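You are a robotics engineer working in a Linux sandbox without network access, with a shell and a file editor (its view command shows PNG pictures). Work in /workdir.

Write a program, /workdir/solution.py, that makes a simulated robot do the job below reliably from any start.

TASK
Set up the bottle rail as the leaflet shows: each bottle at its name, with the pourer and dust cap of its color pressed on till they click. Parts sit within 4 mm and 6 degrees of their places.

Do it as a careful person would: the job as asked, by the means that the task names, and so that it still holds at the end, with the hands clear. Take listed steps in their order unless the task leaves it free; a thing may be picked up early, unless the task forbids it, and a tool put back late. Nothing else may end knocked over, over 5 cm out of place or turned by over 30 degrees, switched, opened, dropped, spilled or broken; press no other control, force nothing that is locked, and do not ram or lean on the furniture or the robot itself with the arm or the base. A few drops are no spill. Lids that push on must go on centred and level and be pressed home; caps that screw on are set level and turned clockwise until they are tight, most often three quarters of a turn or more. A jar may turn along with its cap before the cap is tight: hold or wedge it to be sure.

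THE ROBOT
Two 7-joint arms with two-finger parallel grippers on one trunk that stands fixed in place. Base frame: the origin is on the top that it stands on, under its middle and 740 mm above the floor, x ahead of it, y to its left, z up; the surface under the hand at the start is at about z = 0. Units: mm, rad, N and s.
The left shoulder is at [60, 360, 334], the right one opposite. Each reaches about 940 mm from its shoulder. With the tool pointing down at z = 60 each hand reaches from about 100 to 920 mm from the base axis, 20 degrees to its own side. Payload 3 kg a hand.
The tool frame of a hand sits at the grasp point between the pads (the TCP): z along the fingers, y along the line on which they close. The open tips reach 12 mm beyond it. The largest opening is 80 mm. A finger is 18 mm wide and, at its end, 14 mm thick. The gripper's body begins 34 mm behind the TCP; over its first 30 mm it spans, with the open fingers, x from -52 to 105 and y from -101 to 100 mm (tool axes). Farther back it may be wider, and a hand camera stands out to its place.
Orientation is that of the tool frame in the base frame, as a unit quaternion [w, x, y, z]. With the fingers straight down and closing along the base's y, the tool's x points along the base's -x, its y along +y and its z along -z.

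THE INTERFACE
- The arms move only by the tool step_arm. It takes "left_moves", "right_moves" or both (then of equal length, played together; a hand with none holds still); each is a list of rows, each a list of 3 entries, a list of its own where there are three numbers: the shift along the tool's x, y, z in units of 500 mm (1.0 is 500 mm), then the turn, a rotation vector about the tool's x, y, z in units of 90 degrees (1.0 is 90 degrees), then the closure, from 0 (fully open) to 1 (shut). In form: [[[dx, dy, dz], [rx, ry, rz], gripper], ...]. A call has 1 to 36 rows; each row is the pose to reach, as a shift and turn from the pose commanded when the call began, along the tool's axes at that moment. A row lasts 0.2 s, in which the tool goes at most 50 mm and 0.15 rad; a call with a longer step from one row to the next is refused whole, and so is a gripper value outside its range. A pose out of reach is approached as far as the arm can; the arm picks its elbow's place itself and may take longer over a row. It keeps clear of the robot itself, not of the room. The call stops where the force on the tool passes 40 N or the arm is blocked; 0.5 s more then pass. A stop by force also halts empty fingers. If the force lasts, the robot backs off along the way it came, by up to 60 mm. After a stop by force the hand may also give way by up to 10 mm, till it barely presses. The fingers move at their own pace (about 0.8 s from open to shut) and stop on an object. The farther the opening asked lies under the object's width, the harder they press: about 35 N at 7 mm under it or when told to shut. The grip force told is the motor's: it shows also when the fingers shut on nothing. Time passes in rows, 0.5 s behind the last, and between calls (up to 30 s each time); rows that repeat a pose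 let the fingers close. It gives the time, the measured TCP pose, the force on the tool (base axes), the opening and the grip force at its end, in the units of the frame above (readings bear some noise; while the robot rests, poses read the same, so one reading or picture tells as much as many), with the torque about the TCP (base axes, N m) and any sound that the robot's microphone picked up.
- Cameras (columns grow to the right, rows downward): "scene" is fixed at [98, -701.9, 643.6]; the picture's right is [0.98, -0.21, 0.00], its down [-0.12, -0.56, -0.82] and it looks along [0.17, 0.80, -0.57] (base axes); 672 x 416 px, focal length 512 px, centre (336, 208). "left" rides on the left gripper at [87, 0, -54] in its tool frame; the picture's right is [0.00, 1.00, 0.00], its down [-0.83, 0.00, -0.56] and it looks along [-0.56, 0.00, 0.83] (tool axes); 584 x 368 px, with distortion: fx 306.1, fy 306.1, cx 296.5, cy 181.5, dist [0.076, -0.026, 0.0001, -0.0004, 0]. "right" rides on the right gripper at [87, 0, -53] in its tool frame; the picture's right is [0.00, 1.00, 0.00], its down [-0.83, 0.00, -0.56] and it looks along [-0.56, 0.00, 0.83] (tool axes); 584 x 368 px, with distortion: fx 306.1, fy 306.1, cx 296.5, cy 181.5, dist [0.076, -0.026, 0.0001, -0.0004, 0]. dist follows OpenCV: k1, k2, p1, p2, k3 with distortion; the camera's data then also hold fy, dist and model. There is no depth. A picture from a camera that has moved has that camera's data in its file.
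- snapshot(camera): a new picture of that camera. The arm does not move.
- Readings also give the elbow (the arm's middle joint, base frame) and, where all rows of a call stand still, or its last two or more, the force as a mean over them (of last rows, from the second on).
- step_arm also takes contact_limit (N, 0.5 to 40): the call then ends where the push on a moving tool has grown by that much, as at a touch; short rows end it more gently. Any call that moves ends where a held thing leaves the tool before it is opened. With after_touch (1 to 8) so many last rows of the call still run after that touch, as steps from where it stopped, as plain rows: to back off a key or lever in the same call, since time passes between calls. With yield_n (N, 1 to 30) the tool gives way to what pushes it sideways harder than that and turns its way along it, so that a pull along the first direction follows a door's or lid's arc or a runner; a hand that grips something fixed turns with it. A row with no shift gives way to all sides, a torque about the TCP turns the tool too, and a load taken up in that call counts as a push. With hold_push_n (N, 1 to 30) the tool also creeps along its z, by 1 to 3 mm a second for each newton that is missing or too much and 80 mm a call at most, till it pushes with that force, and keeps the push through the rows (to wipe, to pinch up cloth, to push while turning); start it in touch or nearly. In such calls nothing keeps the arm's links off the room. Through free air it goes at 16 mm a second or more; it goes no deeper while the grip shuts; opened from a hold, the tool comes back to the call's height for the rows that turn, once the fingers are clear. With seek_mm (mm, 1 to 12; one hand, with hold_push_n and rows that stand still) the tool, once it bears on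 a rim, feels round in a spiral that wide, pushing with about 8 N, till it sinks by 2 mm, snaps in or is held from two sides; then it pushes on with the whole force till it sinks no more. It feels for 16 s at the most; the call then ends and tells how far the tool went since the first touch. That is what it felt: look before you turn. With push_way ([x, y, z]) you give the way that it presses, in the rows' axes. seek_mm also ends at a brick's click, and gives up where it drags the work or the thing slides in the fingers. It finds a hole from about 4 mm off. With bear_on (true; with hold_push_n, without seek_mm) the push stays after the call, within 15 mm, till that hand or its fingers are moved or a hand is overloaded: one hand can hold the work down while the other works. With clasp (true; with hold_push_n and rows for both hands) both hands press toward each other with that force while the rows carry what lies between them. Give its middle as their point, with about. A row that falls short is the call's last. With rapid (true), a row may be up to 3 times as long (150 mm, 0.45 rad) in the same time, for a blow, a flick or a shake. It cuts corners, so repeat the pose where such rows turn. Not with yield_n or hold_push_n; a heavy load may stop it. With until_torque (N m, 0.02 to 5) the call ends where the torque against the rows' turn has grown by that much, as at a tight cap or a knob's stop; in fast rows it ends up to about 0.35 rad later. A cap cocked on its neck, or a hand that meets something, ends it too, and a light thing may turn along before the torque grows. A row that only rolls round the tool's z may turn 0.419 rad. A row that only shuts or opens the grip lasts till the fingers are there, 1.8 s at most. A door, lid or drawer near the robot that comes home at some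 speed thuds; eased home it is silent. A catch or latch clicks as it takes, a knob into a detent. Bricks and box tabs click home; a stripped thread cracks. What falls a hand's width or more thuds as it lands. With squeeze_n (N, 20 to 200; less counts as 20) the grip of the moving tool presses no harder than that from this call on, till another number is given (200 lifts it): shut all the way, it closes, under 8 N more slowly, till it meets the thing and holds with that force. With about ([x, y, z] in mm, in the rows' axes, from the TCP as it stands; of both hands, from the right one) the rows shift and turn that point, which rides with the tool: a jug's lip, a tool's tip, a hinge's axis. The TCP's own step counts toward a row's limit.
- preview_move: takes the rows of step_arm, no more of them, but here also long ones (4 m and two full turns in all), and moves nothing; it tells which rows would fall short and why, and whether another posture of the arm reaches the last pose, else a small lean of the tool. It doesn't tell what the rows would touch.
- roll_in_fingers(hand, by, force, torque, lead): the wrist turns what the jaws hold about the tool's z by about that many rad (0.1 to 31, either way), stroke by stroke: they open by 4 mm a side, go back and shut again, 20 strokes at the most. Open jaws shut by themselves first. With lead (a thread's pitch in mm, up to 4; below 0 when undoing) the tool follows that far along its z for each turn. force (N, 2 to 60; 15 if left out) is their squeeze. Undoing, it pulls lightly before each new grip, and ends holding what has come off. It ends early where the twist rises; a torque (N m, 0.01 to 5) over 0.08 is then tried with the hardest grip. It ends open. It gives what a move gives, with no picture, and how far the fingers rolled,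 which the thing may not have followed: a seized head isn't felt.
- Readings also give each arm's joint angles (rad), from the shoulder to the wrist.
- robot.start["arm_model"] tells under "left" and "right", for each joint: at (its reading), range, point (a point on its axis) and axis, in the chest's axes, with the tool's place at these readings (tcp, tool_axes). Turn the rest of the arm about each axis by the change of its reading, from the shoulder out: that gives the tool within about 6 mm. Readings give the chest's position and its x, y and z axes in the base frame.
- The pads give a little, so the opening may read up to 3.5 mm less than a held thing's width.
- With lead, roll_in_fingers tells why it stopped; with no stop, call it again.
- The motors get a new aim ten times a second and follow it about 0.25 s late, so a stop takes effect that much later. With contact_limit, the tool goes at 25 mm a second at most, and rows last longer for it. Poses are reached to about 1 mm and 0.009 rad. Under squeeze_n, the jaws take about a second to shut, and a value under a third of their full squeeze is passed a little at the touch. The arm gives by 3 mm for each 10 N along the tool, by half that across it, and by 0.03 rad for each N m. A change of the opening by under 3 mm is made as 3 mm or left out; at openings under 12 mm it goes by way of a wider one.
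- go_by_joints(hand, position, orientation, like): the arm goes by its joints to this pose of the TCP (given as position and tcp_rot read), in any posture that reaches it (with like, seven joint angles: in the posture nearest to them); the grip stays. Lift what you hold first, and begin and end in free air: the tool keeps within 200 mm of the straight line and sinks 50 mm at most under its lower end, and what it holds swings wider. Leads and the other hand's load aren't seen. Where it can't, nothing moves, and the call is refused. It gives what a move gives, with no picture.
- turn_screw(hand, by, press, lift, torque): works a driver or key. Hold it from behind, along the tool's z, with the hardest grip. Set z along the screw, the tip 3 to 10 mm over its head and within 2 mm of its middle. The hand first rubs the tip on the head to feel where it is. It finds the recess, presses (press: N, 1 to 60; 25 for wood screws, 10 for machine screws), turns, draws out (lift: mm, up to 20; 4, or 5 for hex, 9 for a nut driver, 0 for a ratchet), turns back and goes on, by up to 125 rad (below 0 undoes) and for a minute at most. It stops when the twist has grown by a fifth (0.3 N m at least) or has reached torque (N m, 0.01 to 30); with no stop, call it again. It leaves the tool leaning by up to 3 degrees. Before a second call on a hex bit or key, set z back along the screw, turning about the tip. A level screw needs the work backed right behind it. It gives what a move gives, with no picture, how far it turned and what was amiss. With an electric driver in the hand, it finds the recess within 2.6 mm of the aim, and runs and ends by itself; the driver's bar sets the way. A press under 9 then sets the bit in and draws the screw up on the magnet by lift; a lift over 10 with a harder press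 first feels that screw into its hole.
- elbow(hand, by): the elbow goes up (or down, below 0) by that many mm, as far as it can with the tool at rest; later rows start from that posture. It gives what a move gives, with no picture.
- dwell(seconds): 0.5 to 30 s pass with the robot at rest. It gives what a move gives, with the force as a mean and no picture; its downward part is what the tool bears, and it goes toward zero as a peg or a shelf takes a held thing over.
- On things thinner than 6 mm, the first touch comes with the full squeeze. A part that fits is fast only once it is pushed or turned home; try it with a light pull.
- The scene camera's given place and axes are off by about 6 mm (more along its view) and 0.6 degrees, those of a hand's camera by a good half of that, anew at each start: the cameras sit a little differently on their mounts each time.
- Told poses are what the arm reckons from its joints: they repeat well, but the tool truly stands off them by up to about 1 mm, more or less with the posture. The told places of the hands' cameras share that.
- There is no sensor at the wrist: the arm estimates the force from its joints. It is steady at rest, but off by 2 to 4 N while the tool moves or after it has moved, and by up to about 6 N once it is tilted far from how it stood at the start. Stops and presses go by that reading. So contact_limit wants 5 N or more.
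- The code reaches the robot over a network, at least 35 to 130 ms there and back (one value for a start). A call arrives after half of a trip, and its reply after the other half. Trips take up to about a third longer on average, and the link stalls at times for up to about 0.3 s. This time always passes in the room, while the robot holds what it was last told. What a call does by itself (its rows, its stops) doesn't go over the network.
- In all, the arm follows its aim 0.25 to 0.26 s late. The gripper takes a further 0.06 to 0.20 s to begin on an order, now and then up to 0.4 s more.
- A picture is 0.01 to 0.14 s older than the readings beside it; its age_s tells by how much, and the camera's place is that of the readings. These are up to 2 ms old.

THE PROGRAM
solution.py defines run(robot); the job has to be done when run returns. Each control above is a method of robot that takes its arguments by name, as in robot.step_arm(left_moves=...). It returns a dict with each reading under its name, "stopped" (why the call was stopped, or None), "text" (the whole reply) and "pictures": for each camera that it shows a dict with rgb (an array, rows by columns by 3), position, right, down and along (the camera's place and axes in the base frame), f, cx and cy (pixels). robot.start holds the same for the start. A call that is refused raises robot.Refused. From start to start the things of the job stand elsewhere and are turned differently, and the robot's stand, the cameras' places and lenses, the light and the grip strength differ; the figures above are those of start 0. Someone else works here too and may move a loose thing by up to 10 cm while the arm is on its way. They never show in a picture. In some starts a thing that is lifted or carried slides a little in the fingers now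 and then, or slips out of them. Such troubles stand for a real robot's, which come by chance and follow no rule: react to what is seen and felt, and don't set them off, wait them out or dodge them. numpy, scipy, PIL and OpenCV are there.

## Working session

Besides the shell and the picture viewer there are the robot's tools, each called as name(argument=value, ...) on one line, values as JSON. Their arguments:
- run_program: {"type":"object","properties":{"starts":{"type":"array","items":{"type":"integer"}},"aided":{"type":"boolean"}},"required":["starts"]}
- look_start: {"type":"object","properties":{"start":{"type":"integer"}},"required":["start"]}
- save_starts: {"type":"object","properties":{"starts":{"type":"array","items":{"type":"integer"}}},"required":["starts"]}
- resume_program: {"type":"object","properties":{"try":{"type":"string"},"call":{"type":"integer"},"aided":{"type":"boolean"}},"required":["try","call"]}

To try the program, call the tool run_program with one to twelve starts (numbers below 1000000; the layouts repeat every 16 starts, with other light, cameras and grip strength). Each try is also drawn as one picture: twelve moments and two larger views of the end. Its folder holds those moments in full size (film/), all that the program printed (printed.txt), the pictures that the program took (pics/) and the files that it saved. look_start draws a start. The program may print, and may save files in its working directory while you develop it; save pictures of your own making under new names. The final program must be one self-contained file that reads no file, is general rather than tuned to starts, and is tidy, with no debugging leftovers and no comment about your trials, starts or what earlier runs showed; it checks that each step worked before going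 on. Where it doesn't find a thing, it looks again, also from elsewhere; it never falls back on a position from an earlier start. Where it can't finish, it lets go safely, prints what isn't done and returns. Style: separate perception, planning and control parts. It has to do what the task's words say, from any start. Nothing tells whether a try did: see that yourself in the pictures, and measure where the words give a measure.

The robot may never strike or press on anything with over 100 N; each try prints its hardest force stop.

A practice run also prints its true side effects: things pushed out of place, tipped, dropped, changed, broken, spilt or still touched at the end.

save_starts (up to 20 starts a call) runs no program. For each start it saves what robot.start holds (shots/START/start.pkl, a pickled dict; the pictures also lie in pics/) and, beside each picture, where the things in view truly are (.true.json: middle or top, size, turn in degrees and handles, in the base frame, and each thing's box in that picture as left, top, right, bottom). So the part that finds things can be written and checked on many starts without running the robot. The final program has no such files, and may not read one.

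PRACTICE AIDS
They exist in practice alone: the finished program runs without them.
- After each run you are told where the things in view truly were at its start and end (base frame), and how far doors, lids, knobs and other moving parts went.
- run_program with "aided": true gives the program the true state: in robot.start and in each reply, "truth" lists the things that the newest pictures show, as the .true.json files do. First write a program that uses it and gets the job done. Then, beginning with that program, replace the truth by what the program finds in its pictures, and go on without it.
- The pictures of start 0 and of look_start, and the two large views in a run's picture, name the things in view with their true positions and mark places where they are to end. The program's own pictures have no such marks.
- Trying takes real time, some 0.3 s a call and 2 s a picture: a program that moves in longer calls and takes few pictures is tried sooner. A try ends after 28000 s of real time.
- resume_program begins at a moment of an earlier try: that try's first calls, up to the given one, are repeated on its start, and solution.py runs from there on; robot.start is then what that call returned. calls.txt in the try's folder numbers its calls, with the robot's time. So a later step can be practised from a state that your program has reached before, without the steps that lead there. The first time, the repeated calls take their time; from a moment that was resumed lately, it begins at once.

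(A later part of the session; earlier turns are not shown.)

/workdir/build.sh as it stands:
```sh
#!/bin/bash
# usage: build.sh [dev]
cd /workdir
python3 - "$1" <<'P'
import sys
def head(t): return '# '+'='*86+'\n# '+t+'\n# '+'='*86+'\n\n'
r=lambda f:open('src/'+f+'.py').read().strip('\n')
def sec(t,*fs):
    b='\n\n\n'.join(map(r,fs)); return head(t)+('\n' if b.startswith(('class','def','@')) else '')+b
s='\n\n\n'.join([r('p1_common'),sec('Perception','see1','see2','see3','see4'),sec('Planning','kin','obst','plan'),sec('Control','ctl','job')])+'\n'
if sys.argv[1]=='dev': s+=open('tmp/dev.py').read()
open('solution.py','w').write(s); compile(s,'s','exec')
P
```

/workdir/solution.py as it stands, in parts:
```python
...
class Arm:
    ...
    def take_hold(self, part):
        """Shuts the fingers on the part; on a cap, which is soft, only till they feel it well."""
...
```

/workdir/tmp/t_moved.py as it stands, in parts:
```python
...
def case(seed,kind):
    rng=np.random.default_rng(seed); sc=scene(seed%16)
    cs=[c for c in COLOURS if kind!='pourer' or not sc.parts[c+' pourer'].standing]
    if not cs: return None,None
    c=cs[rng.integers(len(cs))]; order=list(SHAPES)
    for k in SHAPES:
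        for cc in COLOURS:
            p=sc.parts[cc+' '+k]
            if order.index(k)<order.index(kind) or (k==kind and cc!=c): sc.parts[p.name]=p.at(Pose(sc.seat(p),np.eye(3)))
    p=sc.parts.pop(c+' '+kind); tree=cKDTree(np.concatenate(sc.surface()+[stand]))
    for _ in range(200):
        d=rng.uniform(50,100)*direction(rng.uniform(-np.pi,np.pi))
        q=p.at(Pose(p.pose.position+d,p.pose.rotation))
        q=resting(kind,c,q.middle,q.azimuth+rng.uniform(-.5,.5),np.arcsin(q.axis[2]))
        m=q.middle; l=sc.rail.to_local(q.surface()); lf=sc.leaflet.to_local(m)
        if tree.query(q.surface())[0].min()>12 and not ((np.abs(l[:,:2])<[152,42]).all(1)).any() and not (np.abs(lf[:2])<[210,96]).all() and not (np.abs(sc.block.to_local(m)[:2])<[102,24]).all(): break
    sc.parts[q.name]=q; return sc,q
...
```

View /workdir/runs/043_start80/film.png

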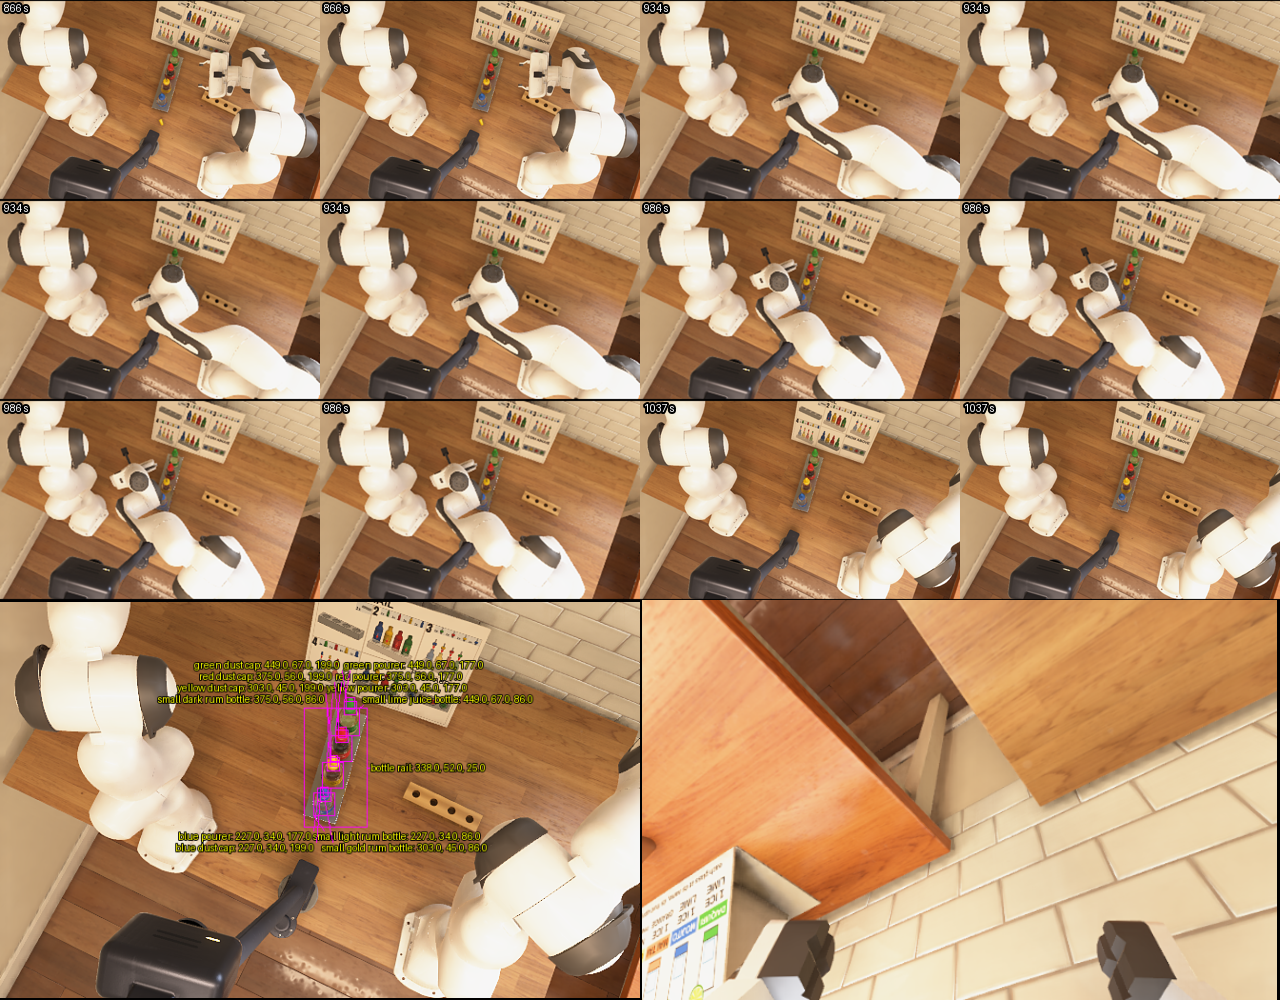

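```bash
cd /workdir/tmp; sed -i 's/if tree.query(q.surface())\[0\].min()>12 and/if min(np.linalg.norm(m[:2]-[60,y]) for y in (360,-360))>110 and np.linalg.norm(m[:2])>70 and tree.query(q.surface())[0].min()>12 and/' t_moved.py; export OMP_NUM_THREADS=1 OPENBLAS_NUM_THREADS=1; (python3 t_moved.py pourer 'range(128)' > moved_pourer.txt; python3 t_moved.py bottle 'range(128)' > moved_bottle.txt) 2>&1; grep NONE moved_pourer.txt moved_bottle.txt
```

```text
Still running in the background as job /tmp/bash_jobs.1000/478af3d90ed6 (pid 13597).
```

```bash
cd /workdir/tmp; cat /tmp/bash_jobs.1000/478af3d90ed6/std*; wc -l moved_pourer.txt moved_bottle.txt; grep -E 'c([4-9]|1[0-9])\.' moved_pourer.txt moved_bottle.txt
```

```text
  128 moved_pourer.txt
  128 moved_bottle.txt
  256 total
moved_pourer.txt: 61 pourer rail( 320, -39) base( 221,-211) az  138 el  20 r a-90 l-30 h35 r-12 o78 c5.3 9s
moved_pourer.txt: 70 pourer rail( 413, -30) base( 607, -86) az  -78 el  20 r a0 l-35 h38 r12 o42 c4.2 8s
```

```bash
cd /workdir; cp -r src src_v8
./build.sh; cp solution.py tmp/solution_v8.py; awk 'length>120' solution.py | wc -l; ./build.sh dev
```

```text
0
```

run_program(starts=[1061,1062,1063,1064,1065,1066,1067,1068,1069,1070,1071,1072], aided=true)

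```text
start 1061: the program ran to its end; ended at 886 s after 481 calls; force stops 0; side effects: none; picture: runs/044_start1061/film.png
truly, at the start (base frame, mm): bottle rail middle [315.0, 66.0, 25.0], turned 26.0 degrees; small light rum bottle middle [207.0, 328.0, 78.0], turned 69.0 degrees; small gold rum bottle middle [396.0, 226.0, 78.0], turned -23.0 degrees; small dark rum bottle middle [343.0, 378.0, 78.0], turned 157.0 degrees; small lime juice bottle middle [440.0, 315.0, 78.0], turned 166.0 degrees; blue pourer middle [334.0, -305.0, 19.0], turned 79.0 degrees; blue dust cap middle [254.0, -375.0, 8.0], turned -35.0 degrees; yellow pourer middle [354.0, -86.0, 19.0], turned 72.0 degrees; yellow dust cap middle [163.0, -110.0, 8.0], turned 166.0 degrees; red pourer middle [473.0, -318.0, 19.0], turned -72.0 degrees; red dust cap middle [261.0, -99.0, 8.0], turned 114.0 degrees; green pourer middle [385.0, -225.0, 42.0], turned -90.0 degrees; green dust cap middle [224.0, -299.0, 8.0], turned -33.0 degrees; leaflet middle [661.0, 37.0, 133.0], turned -91.0 degrees; drying block middle [385.0, -250.0, 14.0], turned -90.0 degrees
truly, at the end (base frame, mm): bottle rail middle [315.0, 66.0, 25.0], turned 26.0 degrees; small light rum bottle middle [214.0, 17.0, 86.0], turned -2.0 degrees; small gold rum bottle middle [283.0, 49.0, 86.0], turned 1.0 degrees; small dark rum bottle middle [348.0, 81.0, 86.0], turned -142.0 degrees; small lime juice bottle middle [417.0, 114.0, 86.0], turned -164.0 degrees; blue pourer middle [214.0, 17.0, 177.0], turned -91.0 degrees; blue dust cap middle [214.0, 17.0, 199.0], turned -73.0 degrees; yellow pourer middle [283.0, 49.0, 177.0], turned -78.0 degrees; yellow dust cap middle [283.0, 49.0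, 199.0], turned -82.0 degrees; red pourer middle [348.0, 81.0, 177.0], turned -50.0 degrees; red dust cap middle [348.0, 81.0, 199.0], turned -54.0 degrees; green pourer middle [417.0, 114.0, 177.0], turned -77.0 degrees; green dust cap middle [417.0, 114.0, 199.0], turned -47.0 degrees
The yellow bottle is in place.
The red bottle is in place.
The green bottle is in place.
The blue bottle is in place.
The red pourer is in place.
The green pourer is in place.
The yellow pourer is in place.
The blue pourer is in place.
The green cap is in place.
The blue cap is in place.
The red cap is in place.
Trying again: the yellow cap lies otherwise than planned.
The yellow cap is in place.
The bottle rail is set up.

start 1062: the program ran to its end; ended at 781 s after 433 calls; force stops 0; side effects: none; picture: runs/044_start1062/film.png
truly, at the start (base frame, mm): bottle rail middle [256.0, 135.0, 25.0], turned -28.0 degrees; small gold rum bottle middle [376.0, 350.0, 78.0], turned -30.0 degrees; small dark rum bottle middle [218.0, 363.0, 78.0], turned -67.0 degrees; small lime juice bottle middle [456.0, 553.0, 78.0], turned 45.0 degrees; blue pourer middle [416.0, -163.0, 42.0], turned -89.0 degrees; blue dust cap middle [188.0, -267.0, 8.0], turned -15.0 degrees; yellow pourer middle [413.0, -63.0, 42.0], turned -89.0 degrees; yellow dust cap middle [296.0, -5.0, 8.0], turned -76.0 degrees; red pourer middle [595.0, -160.0, 19.0], turned 47.0 degrees; red dust cap middle [295.0, -66.0, 8.0], turned -11.0 degrees; green pourer middle [414.0, -113.0, 42.0], turned -89.0 degrees; green dust cap middle [268.0, -181.0, 8.0], turned 144.0 degrees; leaflet middle [600.0, 137.0, 133.0], turned -80.0 degrees; drying block middle [415.0, -138.0, 14.0], turned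 -89.0 degrees
truly, at the end (base frame, mm): bottle rail middle [256.0, 135.0, 25.0], turned -28.0 degrees; small light rum bottle middle [159.0, 186.0, 86.0], turned 128.0 degrees; small gold rum bottle middle [224.0, 153.0, 86.0], turned -42.0 degrees; small dark rum bottle middle [289.0, 116.0, 86.0], turned 143.0 degrees; small lime juice bottle middle [353.0, 82.0, 86.0], turned -33.0 degrees; blue pourer middle [159.0, 186.0, 177.0], turned -70.0 degrees; blue dust cap middle [159.0, 186.0, 199.0], turned -109.0 degrees; yellow pourer middle [224.0, 153.0, 177.0], turned -53.0 degrees; yellow dust cap middle [224.0, 153.0, 199.0], turned -88.0 degrees; red pourer middle [289.0, 116.0, 177.0], turned -177.0 degrees; red dust cap middle [289.0, 116.0, 199.0], turned -132.0 degrees; green pourer middle [353.0, 82.0, 177.0], turned -52.0 degrees; green dust cap middle [353.0, 82.0, 199.0], turned -41.0 degrees
The yellow bottle is in place.
The green bottle is in place.
The red bottle is in place.
The blue bottle is in place.
The yellow pourer is in place.
The green pourer is in place.
The blue pourer is in place.
The red pourer is in place.
The green cap is in place.
The yellow cap is in place.
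The blue cap is in place.
The red cap is in place.
The bottle rail is set up.

start 1063: the program ran to its end; ended at 969 s after 523 calls; force stops 0; side effects: none; picture: runs/044_start1063/film.png
truly, at the start (base frame, mm): bottle rail middle [280.0, 112.0, 25.0], turned 0.0 degrees; small light rum bottle middle [357.0, 304.0, 78.0], turned -89.0 degrees; small gold rum bottle middle [564.0, 287.0, 78.0], turned -40.0 degrees; small dark rum bottle middle [195.0, 232.0, 78.0], turned -146.0 degrees; small lime juice bottle middle [319.0, 448.0, 78.0], turned -90.0 degrees; blue pourer middle [385.0, -225.0, 42.0], turned -90.0 degrees; blue dust cap middle [308.0, -213.0, 8.0], turned 20.0 degrees; yellow pourer middle [407.0, -11.0, 19.0], turned 6.0 degrees; yellow dust cap middle [197.0, -117.0, 8.0], turned -10.0 degrees; red pourer middle [233.0, -346.0, 19.0], turned -176.0 degrees; red dust cap middle [254.0, -7.0, 8.0], turned 53.0 degrees; green pourer middle [385.0, -175.0, 42.0], turned -90.0 degrees; green dust cap middle [116.0, -178.0, 8.0], turned -92.0 degrees; drying block middle [385.0, -200.0, 14.0], turned -90.0 degrees; leaflet middle [578.0, -18.0, 133.0], turned -83.0 degrees
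truly, at the end (base frame, mm): bottle rail middle [280.0, 112.0, 25.0], turned 0.0 degrees; small light rum bottle middle [171.0, 111.0, 86.0], turned -38.0 degrees; small gold rum bottle middle [243.0, 110.0, 86.0], turned -132.0 degrees; small dark rum bottle middle [318.0, 113.0, 86.0], turned -176.0 degrees; small lime juice bottle middle [391.0, 115.0, 86.0], turned -119.0 degrees; blue pourer middle [171.0, 111.0, 177.0], turned -51.0 degrees; blue dust cap middle [171.0, 111.0, 199.0], turned -67.0 degrees; yellow pourer middle [243.0, 110.0, 177.0], turned -93.0 degrees; yellow dust cap middle [243.0, 110.0, 199.0], turned -84.0 degrees; red pourer middle [318.0, 113.0, 177.0], turned -112.0 degrees; red dust cap middle [318.0, 113.0, 199.0], turned -58.0 degrees; green pourer middle [391.0, 115.0, 177.0], turned -68.0 degrees; green dust cap middle [391.0, 115.0, 199.0], turned -103.0 degrees
The blue bottle is in place.
The red bottle is in place.
The green bottle is in place.
The yellow bottle is in place.
The blue pourer is in place.
The green pourer is in place.
The red pourer is in place.
Trying again: the yellow pourer lies otherwise than planned.
The yellow pourer is in place.
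The yellow cap is in place.
The blue cap is in place.
The green cap is in place.
Trying again: the red cap slipped out of the fingers.
The red cap is in place.
The bottle rail is set up.

start 1064: the program ran to its end; ended at 1050 s after 570 calls; force stops 0; side effects: none; picture: runs/044_start1064/film.png
truly, at the start (base frame, mm): bottle rail middle [276.0, 18.0, 25.0], turned -90.0 degrees; small light rum bottle middle [361.0, 373.0, 78.0], turned 17.0 degrees; small gold rum bottle middle [468.0, 155.0, 78.0], turned 23.0 degrees; small dark rum bottle middle [173.0, 220.0, 78.0], turned 162.0 degrees; small lime juice bottle middle [577.0, 352.0, 78.0], turned -85.0 degrees; blue pourer middle [473.0, -228.0, 14.0], turned 30.0 degrees; blue dust cap middle [318.0, -338.0, 8.0], turned 174.0 degrees; yellow pourer middle [385.0, -156.0, 42.0], turned -70.0 degrees; red pourer middle [487.0, -284.0, 14.0], turned -9.0 degrees; red dust cap middle [395.0, -82.0, 8.0], turned -146.0 degrees; green pourer middle [402.0, -203.0, 42.0], turned -70.0 degrees; green dust cap middle [210.0, -314.0, 8.0], turned -165.0 degrees; leaflet middle [647.0, 45.0, 133.0], turned -94.0 degrees; drying block middle [410.0, -226.0, 14.0], turned -70.0 degrees
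truly, at the end (base frame, mm): bottle rail middle [276.0, 18.0, 25.0], turned -90.0 degrees; small light rum bottle middle [278.0, 130.0, 86.0], turned -25.0 degrees; small gold rum bottle middle [277.0, 54.0, 86.0], turned -18.0 degrees; small dark rum bottle middle [278.0, -19.0, 86.0], turned -170.0 degrees; small lime juice bottle middle [275.0, -92.0, 86.0], turned -141.0 degrees; blue pourer middle [278.0, 130.0, 177.0], turned 102.0 degrees; blue dust cap middle [278.0, 130.0, 199.0], turned -12.0 degrees; yellow pourer middle [277.0, 54.0, 177.0], turned -100.0 degrees; yellow dust cap middle [277.0, 54.0, 199.0], turned -23.0 degrees; red pourer middle [278.0, -19.0, 177.0], turned 8.0 degrees; red dust cap middle [278.0, -19.0, 199.0], turned 31.0 degrees; green pourer middle [275.0, -92.0, 177.0], turned -65.0 degrees; green dust cap middle [275.0, -92.0, 199.0], turned -67.0 degrees
The blue bottle is in place.
The yellow bottle is in place.
The green bottle is in place.
The red bottle is in place.
The green pourer is in place.
The yellow pourer is in place.
Trying again: the red pourer lies otherwise than planned.
The red pourer is in place.
The blue pourer is in place.
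The blue cap is in place.
The red cap is in place.
The green cap is in place.
The yellow cap has not clicked yet.
The yellow cap is in place.
The bottle rail is set up.

start 1065: the program ran to its end; ended at 760 s after 432 calls; force stops 0; side effects: none; picture: runs/044_start1065/film.png
truly, at the start (base frame, mm): bottle rail middle [297.0, 150.0, 25.0], turned 0.0 degrees; small light rum bottle middle [248.0, 439.0, 78.0], turned -10.0 degrees; small gold rum bottle middle [438.0, 310.0, 78.0], turned -13.0 degrees; small dark rum bottle middle [246.0, 333.0, 78.0], turned -52.0 degrees; small lime juice bottle middle [517.0, 482.0, 78.0], turned -100.0 degrees; blue pourer middle [427.0, -201.0, 42.0], turned -89.0 degrees; blue dust cap middle [88.0, -224.0, 8.0], turned -86.0 degrees; yellow pourer middle [425.0, -101.0, 42.0], turned -89.0 degrees; yellow dust cap middle [338.0, -101.0, 8.0], turned 104.0 degrees; red pourer middle [428.0, -251.0, 42.0], turned -89.0 degrees; red dust cap middle [273.0, -65.0, 8.0], turned 140.0 degrees; green pourer middle [426.0, -151.0, 42.0], turned -89.0 degrees; green dust cap middle [303.0, -224.0, 8.0], turned 104.0 degrees; leaflet middle [611.0, 127.0, 133.0], turned -98.0 degrees; drying block middle [426.0, -176.0, 14.0], turned -89.0 degrees
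truly, at the end (base frame, mm): bottle rail middle [297.0, 150.0, 25.0], turned 0.0 degrees; small light rum bottle middle [185.0, 151.0, 86.0], turned -152.0 degrees; small gold rum bottle middle [261.0, 150.0, 86.0], turned -13.0 degrees; small dark rum bottle middle [333.0, 150.0, 86.0], turned -31.0 degrees; small lime juice bottle middle [407.0, 149.0, 86.0], turned 179.0 degrees; blue pourer middle [185.0, 151.0, 177.0], turned -70.0 degrees; blue dust cap middle [185.0, 151.0, 199.0], turned -103.0 degrees; yellow pourer middle [261.0, 150.0, 177.0], turned -73.0 degrees; yellow dust cap middle [261.0, 150.0, 199.0], turned -87.0 degrees; red pourer middle [333.0, 150.0, 177.0], turned -61.0 degrees; red dust cap middle [333.0, 150.0, 199.0], turned -86.0 degrees; green pourer middle [407.0, 149.0, 177.0], turned -55.0 degrees; green dust cap middle [407.0, 149.0, 199.0], turned -83.0 degrees
The yellow bottle is in place.
The red bottle is in place.
The green bottle is in place.
The blue bottle is in place.
The yellow pourer is in place.
The red pourer is in place.
The blue pourer is in place.
The green pourer is in place.
The yellow cap is in place.
The red cap is in place.
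The green cap is in place.
The blue cap is in place.
The bottle rail is set up.

start 1066: the program ran to its end; ended at 741 s after 441 calls; force stops 0; side effects: none; picture: runs/044_start1066/film.png
truly, at the start (base frame, mm): bottle rail middle [309.0, 84.0, 25.0], turned 171.0 degrees; small light rum bottle middle [210.0, 387.0, 78.0], turned -45.0 degrees; small gold rum bottle middle [334.0, 245.0, 78.0], turned 25.0 degrees; small dark rum bottle middle [404.0, 386.0, 78.0], turned 102.0 degrees; small lime juice bottle middle [433.0, 489.0, 78.0], turned 33.0 degrees; blue pourer middle [390.0, -190.0, 42.0], turned -77.0 degrees; yellow pourer middle [366.0, -93.0, 42.0], turned -77.0 degrees; yellow dust cap middle [191.0, -197.0, 8.0], turned 79.0 degrees; red pourer middle [304.0, -325.0, 19.0], turned -120.0 degrees; red dust cap middle [200.0, -86.0, 8.0], turned 15.0 degrees; green pourer middle [378.0, -142.0, 42.0], turned -77.0 degrees; green dust cap middle [245.0, -132.0, 8.0], turned 136.0 degrees; leaflet middle [624.0, 79.0, 133.0], turned -82.0 degrees; drying block middle [384.0, -166.0, 14.0], turned -77.0 degrees
truly, at the end (base frame, mm): bottle rail middle [309.0, 84.0, 25.0], turned 171.0 degrees; small light rum bottle middle [420.0, 68.0, 86.0], turned -116.0 degrees; small gold rum bottle middle [347.0, 77.0, 86.0], turned 17.0 degrees; small dark rum bottle middle [273.0, 89.0, 86.0], turned 64.0 degrees; small lime juice bottle middle [199.0, 103.0, 86.0], turned -87.0 degrees; blue pourer middle [420.0, 68.0, 177.0], turned -87.0 degrees; blue dust cap middle [420.0, 68.0, 199.0], turned 48.0 degrees; yellow pourer middle [347.0, 77.0, 177.0], turned -27.0 degrees; yellow dust cap middle [347.0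, 77.0, 199.0], turned -105.0 degrees; red pourer middle [273.0, 89.0, 177.0], turned -90.0 degrees; red dust cap middle [273.0, 89.0, 199.0], turned -112.0 degrees; green pourer middle [199.0, 103.0, 177.0], turned -51.0 degrees; green dust cap middle [199.0, 103.0, 199.0], turned -104.0 degrees
The yellow bottle is in place.
The red bottle is in place.
The green bottle is in place.
The blue bottle is in place.
The blue pourer is in place.
The yellow pourer is in place.
The green pourer is in place.
The red pourer is in place.
The red cap is in place.
The yellow cap is in place.
The blue cap is in place.
The green cap is in place.
The bottle rail is set up.

start 1067: the program ran to its end; ended at 843 s after 462 calls; force stops 0; side effects: none; picture: runs/044_start1067/film.png
truly, at the start (base frame, mm): bottle rail middle [264.0, 128.0, 25.0], turned 135.0 degrees; small gold rum bottle middle [467.0, 440.0, 78.0], turned -160.0 degrees; small dark rum bottle middle [427.0, 355.0, 78.0], turned 8.0 degrees; small lime juice bottle middle [337.0, 455.0, 78.0], turned -78.0 degrees; blue pourer middle [397.0, -247.0, 42.0], turned -89.0 degrees; blue dust cap middle [304.0, -318.0, 8.0], turned -74.0 degrees; yellow pourer middle [385.0, -79.0, 19.0], turned -43.0 degrees; yellow dust cap middle [89.0, -90.0, 8.0], turned -58.0 degrees; red pourer middle [398.0, -297.0, 42.0], turned -89.0 degrees; red dust cap middle [201.0, -68.0, 8.0], turned 42.0 degrees; green pourer middle [397.0, -197.0, 42.0], turned -89.0 degrees; green dust cap middle [259.0, -204.0, 8.0], turned -172.0 degrees; leaflet middle [594.0, 79.0, 133.0], turned -107.0 degrees; drying block middle [397.0, -222.0, 14.0], turned -89.0 degrees
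truly, at the end (base frame, mm): bottle rail middle [264.0, 128.0, 25.0], turned 135.0 degrees; small light rum bottle middle [342.0, 50.0, 86.0], turned 98.0 degrees; small gold rum bottle middle [291.0, 101.0, 86.0], turned -69.0 degrees; small dark rum bottle middle [237.0, 153.0, 86.0], turned 18.0 degrees; small lime juice bottle middle [185.0, 205.0, 86.0], turned -30.0 degrees; blue pourer middle [342.0, 50.0, 177.0], turned -62.0 degrees; blue dust cap middle [342.0, 50.0, 199.0], turned 52.0 degrees; yellow pourer middle [291.0, 101.0, 177.0], turned 40.0 degrees; yellow dust cap middle [291.0, 101.0, 199.0], turned 107.0 degrees; red pourer middle [237.0, 153.0, 177.0], turned -30.0 degrees; red dust cap middle [237.0, 153.0, 199.0], turned 62.0 degrees; green pourer middle [185.0, 205.0, 177.0], turned -110.0 degrees; green dust cap middle [185.0, 205.0, 199.0], turned 52.0 degrees
The red bottle is in place.
The yellow bottle is in place.
The green bottle is in place.
The blue bottle is in place.
The red pourer is in place.
The blue pourer is in place.
The green pourer is in place.
The yellow pourer is in place.
The red cap is in place.
The blue cap is in place.
The green cap is in place.
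The yellow cap is in place.
The bottle rail is set up.

start 1068: the program ran to its end; ended at 778 s after 431 calls; force stops 0; side effects: none; picture: runs/044_start1068/film.png
truly, at the start (base frame, mm): bottle rail middle [352.0, 129.0, 25.0], turned 144.0 degrees; small light rum bottle middle [200.0, 433.0, 78.0], turned -117.0 degrees; small gold rum bottle middle [615.0, 342.0, 78.0], turned 64.0 degrees; small dark rum bottle middle [370.0, 389.0, 78.0], turned -154.0 degrees; small lime juice bottle middle [526.0, 429.0, 78.0], turned -1.0 degrees; blue pourer middle [362.0, -218.0, 42.0], turned -103.0 degrees; blue dust cap middle [146.0, -238.0, 8.0], turned 37.0 degrees; yellow pourer middle [384.0, -121.0, 42.0], turned -103.0 degrees; yellow dust cap middle [154.0, -116.0, 8.0], turned 53.0 degrees; red pourer middle [460.0, -320.0, 19.0], turned -136.0 degrees; red dust cap middle [268.0, -98.0, 8.0], turned -175.0 degrees; green pourer middle [373.0, -169.0, 42.0], turned -103.0 degrees; green dust cap middle [280.0, -261.0, 8.0], turned 37.0 degrees; leaflet middle [641.0, 26.0, 133.0], turned -83.0 degrees; drying block middle [367.0, -194.0, 14.0], turned -103.0 degrees
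truly, at the end (base frame, mm): bottle rail middle [352.0, 129.0, 25.0], turned 144.0 degrees; small light rum bottle middle [442.0, 66.0, 86.0], turned 143.0 degrees; small gold rum bottle middle [382.0, 107.0, 86.0], turned 14.0 degrees; small dark rum bottle middle [324.0, 152.0, 86.0], turned 125.0 degrees; small lime juice bottle middle [264.0, 195.0, 86.0], turned -102.0 degrees; blue pourer middle [442.0, 66.0, 177.0], turned -103.0 degrees; blue dust cap middle [442.0, 66.0, 199.0], turned -137.0 degrees; yellow pourer middle [382.0, 107.0, 177.0], turned -108.0 degrees; yellow dust cap middle [382.0, 107.0, 199.0], turned 27.0 degrees; red pourer middle [324.0, 152.0, 177.0], turned -142.0 degrees; red dust cap middle [324.0, 152.0, 199.0], turned 73.0 degrees; green pourer middle [264.0, 195.0, 177.0], turned -143.0 degrees; green dust cap middle [264.0, 195.0, 199.0], turned 18.0 degrees
The yellow bottle is in place.
The red bottle is in place.
The green bottle is in place.
The blue bottle is in place.
The yellow pourer is in place.
The red pourer is in place.
The green pourer is in place.
The blue pourer is in place.
The yellow cap is in place.
The red cap is in place.
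The green cap is in place.
The blue cap is in place.
The bottle rail is set up.

start 1069: the program ran to its end; ended at 1010 s after 518 calls; force stops 0; side effects: none; picture: runs/044_start1069/film.png
truly, at the start (base frame, mm): bottle rail middle [293.0, 103.0, 25.0], turned -96.0 degrees; small light rum bottle middle [264.0, 510.0, 78.0], turned 149.0 degrees; small gold rum bottle middle [403.0, 300.0, 78.0], turned -170.0 degrees; small dark rum bottle middle [149.0, 203.0, 78.0], turned 110.0 degrees; small lime juice bottle middle [463.0, 393.0, 78.0], turned -66.0 degrees; blue pourer middle [264.0, -173.0, 19.0], turned -124.0 degrees; blue dust cap middle [187.0, -304.0, 8.0], turned -25.0 degrees; yellow pourer middle [388.0, -113.0, 42.0], turned -88.0 degrees; yellow dust cap middle [200.0, -162.0, 8.0], turned 78.0 degrees; red pourer middle [480.0, -293.0, 19.0], turned 119.0 degrees; red dust cap middle [316.0, -94.0, 8.0], turned 114.0 degrees; green pourer middle [390.0, -163.0, 42.0], turned -88.0 degrees; green dust cap middle [247.0, -272.0, 8.0], turned 42.0 degrees; leaflet middle [581.0, -17.0, 133.0], turned -93.0 degrees; drying block middle [391.0, -188.0, 14.0], turned -88.0 degrees
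truly, at the end (base frame, mm): bottle rail middle [293.0, 103.0, 25.0], turned -96.0 degrees; small light rum bottle middle [306.0, 214.0, 86.0], turned 172.0 degrees; small gold rum bottle middle [297.0, 141.0, 86.0], turned 151.0 degrees; small dark rum bottle middle [290.0, 67.0, 86.0], turned 139.0 degrees; small lime juice bottle middle [279.0, -6.0, 86.0], turned -102.0 degrees; blue pourer middle [306.0, 214.0, 177.0], turned 29.0 degrees; blue dust cap middle [306.0, 214.0, 199.0], turned 62.0 degrees; yellow pourer middle [297.0, 141.0, 177.0], turned -109.0 degrees; yellow dust cap middle [297.0, 141.0, 199.0], turned 22.0 degrees; red pourer middle [290.0, 67.0, 177.0], turned -10.0 degrees; red dust cap middle [290.0, 67.0, 199.0], turned -23.0 degrees; green pourer middle [279.0, -6.0, 177.0], turned -90.0 degrees; green dust cap middle [279.0, -6.0, 199.0], turned 97.0 degrees
The yellow bottle is in place.
The green bottle is in place.
The blue bottle is in place.
The red bottle is in place.
The green pourer is in place.
The yellow pourer is in place.
The blue pourer is in place.
The red pourer is in place.
Trying again: the green cap slipped out of the fingers.
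The green cap is in place.
The yellow cap is in place.
Trying again: the red cap slipped out of the fingers.
The red cap is in place.
The blue cap is in place.
The bottle rail is set up.

start 1070: the program ran to its end; ended at 842 s after 440 calls; force stops 0; side effects: none; picture: runs/044_start1070/film.png
truly, at the start (base frame, mm): bottle rail middle [336.0, 262.0, 25.0], turned -136.0 degrees; small gold rum bottle middle [483.0, 454.0, 78.0], turned -74.0 degrees; small dark rum bottle middle [283.0, 507.0, 78.0], turned -119.0 degrees; small lime juice bottle middle [488.0, 601.0, 78.0], turned -13.0 degrees; blue pourer middle [436.0, -98.0, 42.0], turned -90.0 degrees; blue dust cap middle [168.0, -202.0, 8.0], turned -161.0 degrees; yellow pourer middle [436.0, 2.0, 42.0], turned -90.0 degrees; yellow dust cap middle [210.0, 72.0, 8.0], turned 145.0 degrees; red pourer middle [499.0, -246.0, 19.0], turned -12.0 degrees; red dust cap middle [186.0, -13.0, 8.0], turned -65.0 degrees; green pourer middle [436.0, -48.0, 42.0], turned -90.0 degrees; green dust cap middle [252.0, -71.0, 8.0], turned -109.0 degrees; leaflet middle [629.0, 71.0, 133.0], turned -82.0 degrees; drying block middle [436.0, -73.0, 14.0], turned -90.0 degrees
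truly, at the end (base frame, mm): bottle rail middle [336.0, 262.0, 25.0], turned -136.0 degrees; small light rum bottle middle [417.0, 338.0, 86.0], turned 45.0 degrees; small gold rum bottle middle [364.0, 288.0, 86.0], turned -96.0 degrees; small dark rum bottle middle [308.0, 237.0, 86.0], turned 151.0 degrees; small lime juice bottle middle [256.0, 183.0, 86.0], turned -14.0 degrees; blue pourer middle [417.0, 338.0, 177.0], turned -40.0 degrees; blue dust cap middle [417.0, 338.0, 199.0], turned 18.0 degrees; yellow pourer middle [364.0, 288.0, 177.0], turned -161.0 degrees; yellow dust cap middle [364.0, 288.0, 199.0], turned -117.0 degrees; red pourer middle [308.0, 237.0, 177.0], turned -51.0 degrees; red dust cap middle [308.0, 237.0, 199.0], turned -18.0 degrees; green pourer middle [256.0, 183.0, 177.0], turned -40.0 degrees; green dust cap middle [256.0, 183.0, 199.0], turned -66.0 degrees
The yellow bottle is in place.
The green bottle is in place.
The red bottle is in place.
The blue bottle is in place.
The blue pourer is in place.
The red pourer is in place.
The yellow pourer is in place.
The green pourer is in place.
The red cap is in place.
The green cap is in place.
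Trying again: the blue cap lies otherwise than planned.
The blue cap is in place.
The yellow cap is in place.
The bottle rail is set up.

start 1071: the program ran to its end; ended at 772 s after 423 calls; force stops 0; side effects: none; picture: runs/044_start1071/film.png
truly, at the start (base frame, mm): bottle rail middle [272.0, 166.0, 25.0], turned -21.0 degrees; small light rum bottle middle [348.0, 552.0, 78.0], turned -19.0 degrees; small gold rum bottle middle [437.0, 409.0, 78.0], turned -170.0 degrees; small dark rum bottle middle [306.0, 329.0, 78.0], turned -122.0 degrees; small lime juice bottle middle [431.0, 502.0, 78.0], turned -18.0 degrees; blue pourer middle [494.0, -150.0, 19.0], turned 97.0 degrees; blue dust cap middle [170.0, -158.0, 8.0], turned 102.0 degrees; yellow pourer middle [352.0, 22.0, 42.0], turned -81.0 degrees; yellow dust cap middle [176.0, 4.0, 8.0], turned 5.0 degrees; red pourer middle [404.0, -269.0, 19.0], turned -15.0 degrees; red dust cap middle [265.0, -10.0, 8.0], turned 92.0 degrees; green pourer middle [360.0, -27.0, 42.0], turned -81.0 degrees; green dust cap middle [300.0, -242.0, 8.0], turned 85.0 degrees; leaflet middle [590.0, 167.0, 133.0], turned -90.0 degrees; drying block middle [364.0, -52.0, 14.0], turned -81.0 degrees
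truly, at the end (base frame, mm): bottle rail middle [272.0, 166.0, 25.0], turned -21.0 degrees; small light rum bottle middle [167.0, 205.0, 86.0], turned -157.0 degrees; small gold rum bottle middle [237.0, 179.0, 86.0], turned -169.0 degrees; small dark rum bottle middle [307.0, 154.0, 86.0], turned -93.0 degrees; small lime juice bottle middle [375.0, 126.0, 86.0], turned -28.0 degrees; blue pourer middle [167.0, 205.0, 177.0], turned -100.0 degrees; blue dust cap middle [167.0, 205.0, 199.0], turned -119.0 degrees; yellow pourer middle [237.0, 179.0, 177.0], turned -78.0 degrees; yellow dust cap middle [237.0, 179.0, 199.0], turned -112.0 degrees; red pourer middle [307.0, 154.0, 177.0], turned 51.0 degrees; red dust cap middle [307.0, 154.0, 199.0], turned -122.0 degrees; green pourer middle [375.0, 126.0, 177.0], turned -81.0 degrees; green dust cap middle [375.0, 126.0, 199.0], turned -99.0 degrees
The yellow bottle is in place.
The red bottle is in place.
The green bottle is in place.
The blue bottle is in place.
The yellow pourer is in place.
The green pourer is in place.
The red pourer is in place.
The blue pourer is in place.
The green cap is in place.
The yellow cap is in place.
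The blue cap is in place.
The red cap is in place.
The bottle rail is set up.

start 1072: the program ran to its end; ended at 824 s after 461 calls; force stops 0; side effects: none; picture: runs/044_start1072/film.png
truly, at the start (base frame, mm): bottle rail middle [338.0, 52.0, 25.0], turned 9.0 degrees; small light rum bottle middle [262.0, 373.0, 78.0], turned -64.0 degrees; small gold rum bottle middle [437.0, 215.0, 78.0], turned 160.0 degrees; small dark rum bottle middle [307.0, 266.0, 78.0], turned 65.0 degrees; small lime juice bottle middle [394.0, 327.0, 78.0], turned 7.0 degrees; blue pourer middle [355.0, -269.0, 42.0], turned -92.0 degrees; blue dust cap middle [173.0, -189.0, 8.0], turned 90.0 degrees; yellow pourer middle [389.0, -124.0, 19.0], turned 55.0 degrees; yellow dust cap middle [184.0, -77.0, 8.0], turned -135.0 degrees; red pourer middle [423.0, -279.0, 19.0], turned 128.0 degrees; red dust cap middle [278.0, -72.0, 8.0], turned 14.0 degrees; green pourer middle [356.0, -219.0, 42.0], turned -92.0 degrees; green dust cap middle [279.0, -166.0, 8.0], turned 125.0 degrees; leaflet middle [650.0, 43.0, 133.0], turned -85.0 degrees; drying block middle [356.0, -244.0, 14.0], turned -92.0 degrees
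truly, at the end (base frame, mm): bottle rail middle [338.0, 52.0, 25.0], turned 9.0 degrees; small light rum bottle middle [229.0, 35.0, 86.0], turned 84.0 degrees; small gold rum bottle middle [301.0, 45.0, 86.0], turned 150.0 degrees; small dark rum bottle middle [375.0, 56.0, 86.0], turned 83.0 degrees; small lime juice bottle middle [449.0, 68.0, 86.0], turned 8.0 degrees; blue pourer middle [229.0, 35.0, 177.0], turned -52.0 degrees; blue dust cap middle [229.0, 35.0, 199.0], turned -92.0 degrees; yellow pourer middle [301.0, 45.0, 177.0], turned -108.0 degrees; yellow dust cap middle [301.0, 45.0, 199.0], turned -72.0 degrees; red pourer middle [375.0, 56.0, 177.0], turned -101.0 degrees; red dust cap middle [375.0, 56.0, 199.0], turned -102.0 degrees; green pourer middle [449.0, 68.0, 177.0], turned -50.0 degrees; green dust cap middle [449.0, 68.0, 199.0], turned -61.0 degrees
The yellow bottle is in place.
The red bottle is in place.
The green bottle is in place.
The blue bottle is in place.
The green pourer is in place.
The blue pourer is in place.
The red pourer is in place.
The yellow pourer is in place.
The green cap is in place.
The blue cap is in place.
The yellow cap is in place.
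The red cap is in place.
The bottle rail is set up.
```

```bash
cd /workdir; for r in 1063 1069; do grep -B1 "MISHAP the .* slipped" runs/044_start$r/dev.txt | sed -E 's/ \[[- 0-9.]{30,}\] ?/ /' | cut -c1-130; done; grep -c thud runs/044_*/dev.txt | grep -v ':0'; grep -A7 "push_home" runs/044_start1064/dev.txt | tail -9 | sed -E 's/ \[[- 0-9.]{30,}\] ?/ /' | cut -c1-120; grep -h "HEARD" runs/044_start1064/dev.txt | wc -l; ./build.sh; cmp solution.py tmp/solution_v8.py && echo final; python3 -m pyflakes solution.py 2>&1 | head -3
```

```text
436  811   gj l [294. 308. 312.] dq 1.06 dt 24.2 off 0.01  HEARD thud, thud
437  811 MISHAP the red cap slipped out of the fingers
285  555   gj l [286. -12. 297.] dq 0.38 dt 3.1 off 4.02  STOP stopped (left hand): the held thing left the tool; the commanded po
286  555 MISHAP the green cap slipped out of the fingers
--
395  767   gj l [426.  -8. 312.] dq 0.41 dt 29.9 off 0.02  HEARD thud
396  767 MISHAP the red cap slipped out of the fingers
runs/044_start1063/dev.txt:1
runs/044_start1069/dev.txt:2
--
531  994 push_home goal [290.3  54.3 204.6] slant 62
532  996   st l 1  [290.8, 53.5, 241.7] F [0.8, -0.6, 0.1] w 12.2 2.6 
533  997   st l 4 8.0 [290.0, 53.6, 224.5] F [1.8, -0.9, 0.1] w 13.7 5.5 
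535  998 measure_held yellow cap 0.72 shift [ 0.1 -0.  -0.1] turn 0.1 err(depth,lat,z) [-0.2  0.4  0.5] tilt 0/0
536 1001   st l 6 8.0 [290.2, 53.8, 206.4] F [0.9, -0.7, -0.6] w 13.7 6.9 
537 1003   st l 9 18.0 [291.3, 53.8, 197.4] F [1.8, 0.1, 7.0] w 13.7 6.4 
538 1004   st l 1 28.0 [291.2, 53.8, 197.3] F [1.6, -0.1, 7.1] w 13.7 5.5 
539 1005   st l 1  [291.4, 53.7, 197.6] F [1.2, -0.2, 0.9] w 13.7 6.3 
8
final
python3.13: No module named pyflakes
```

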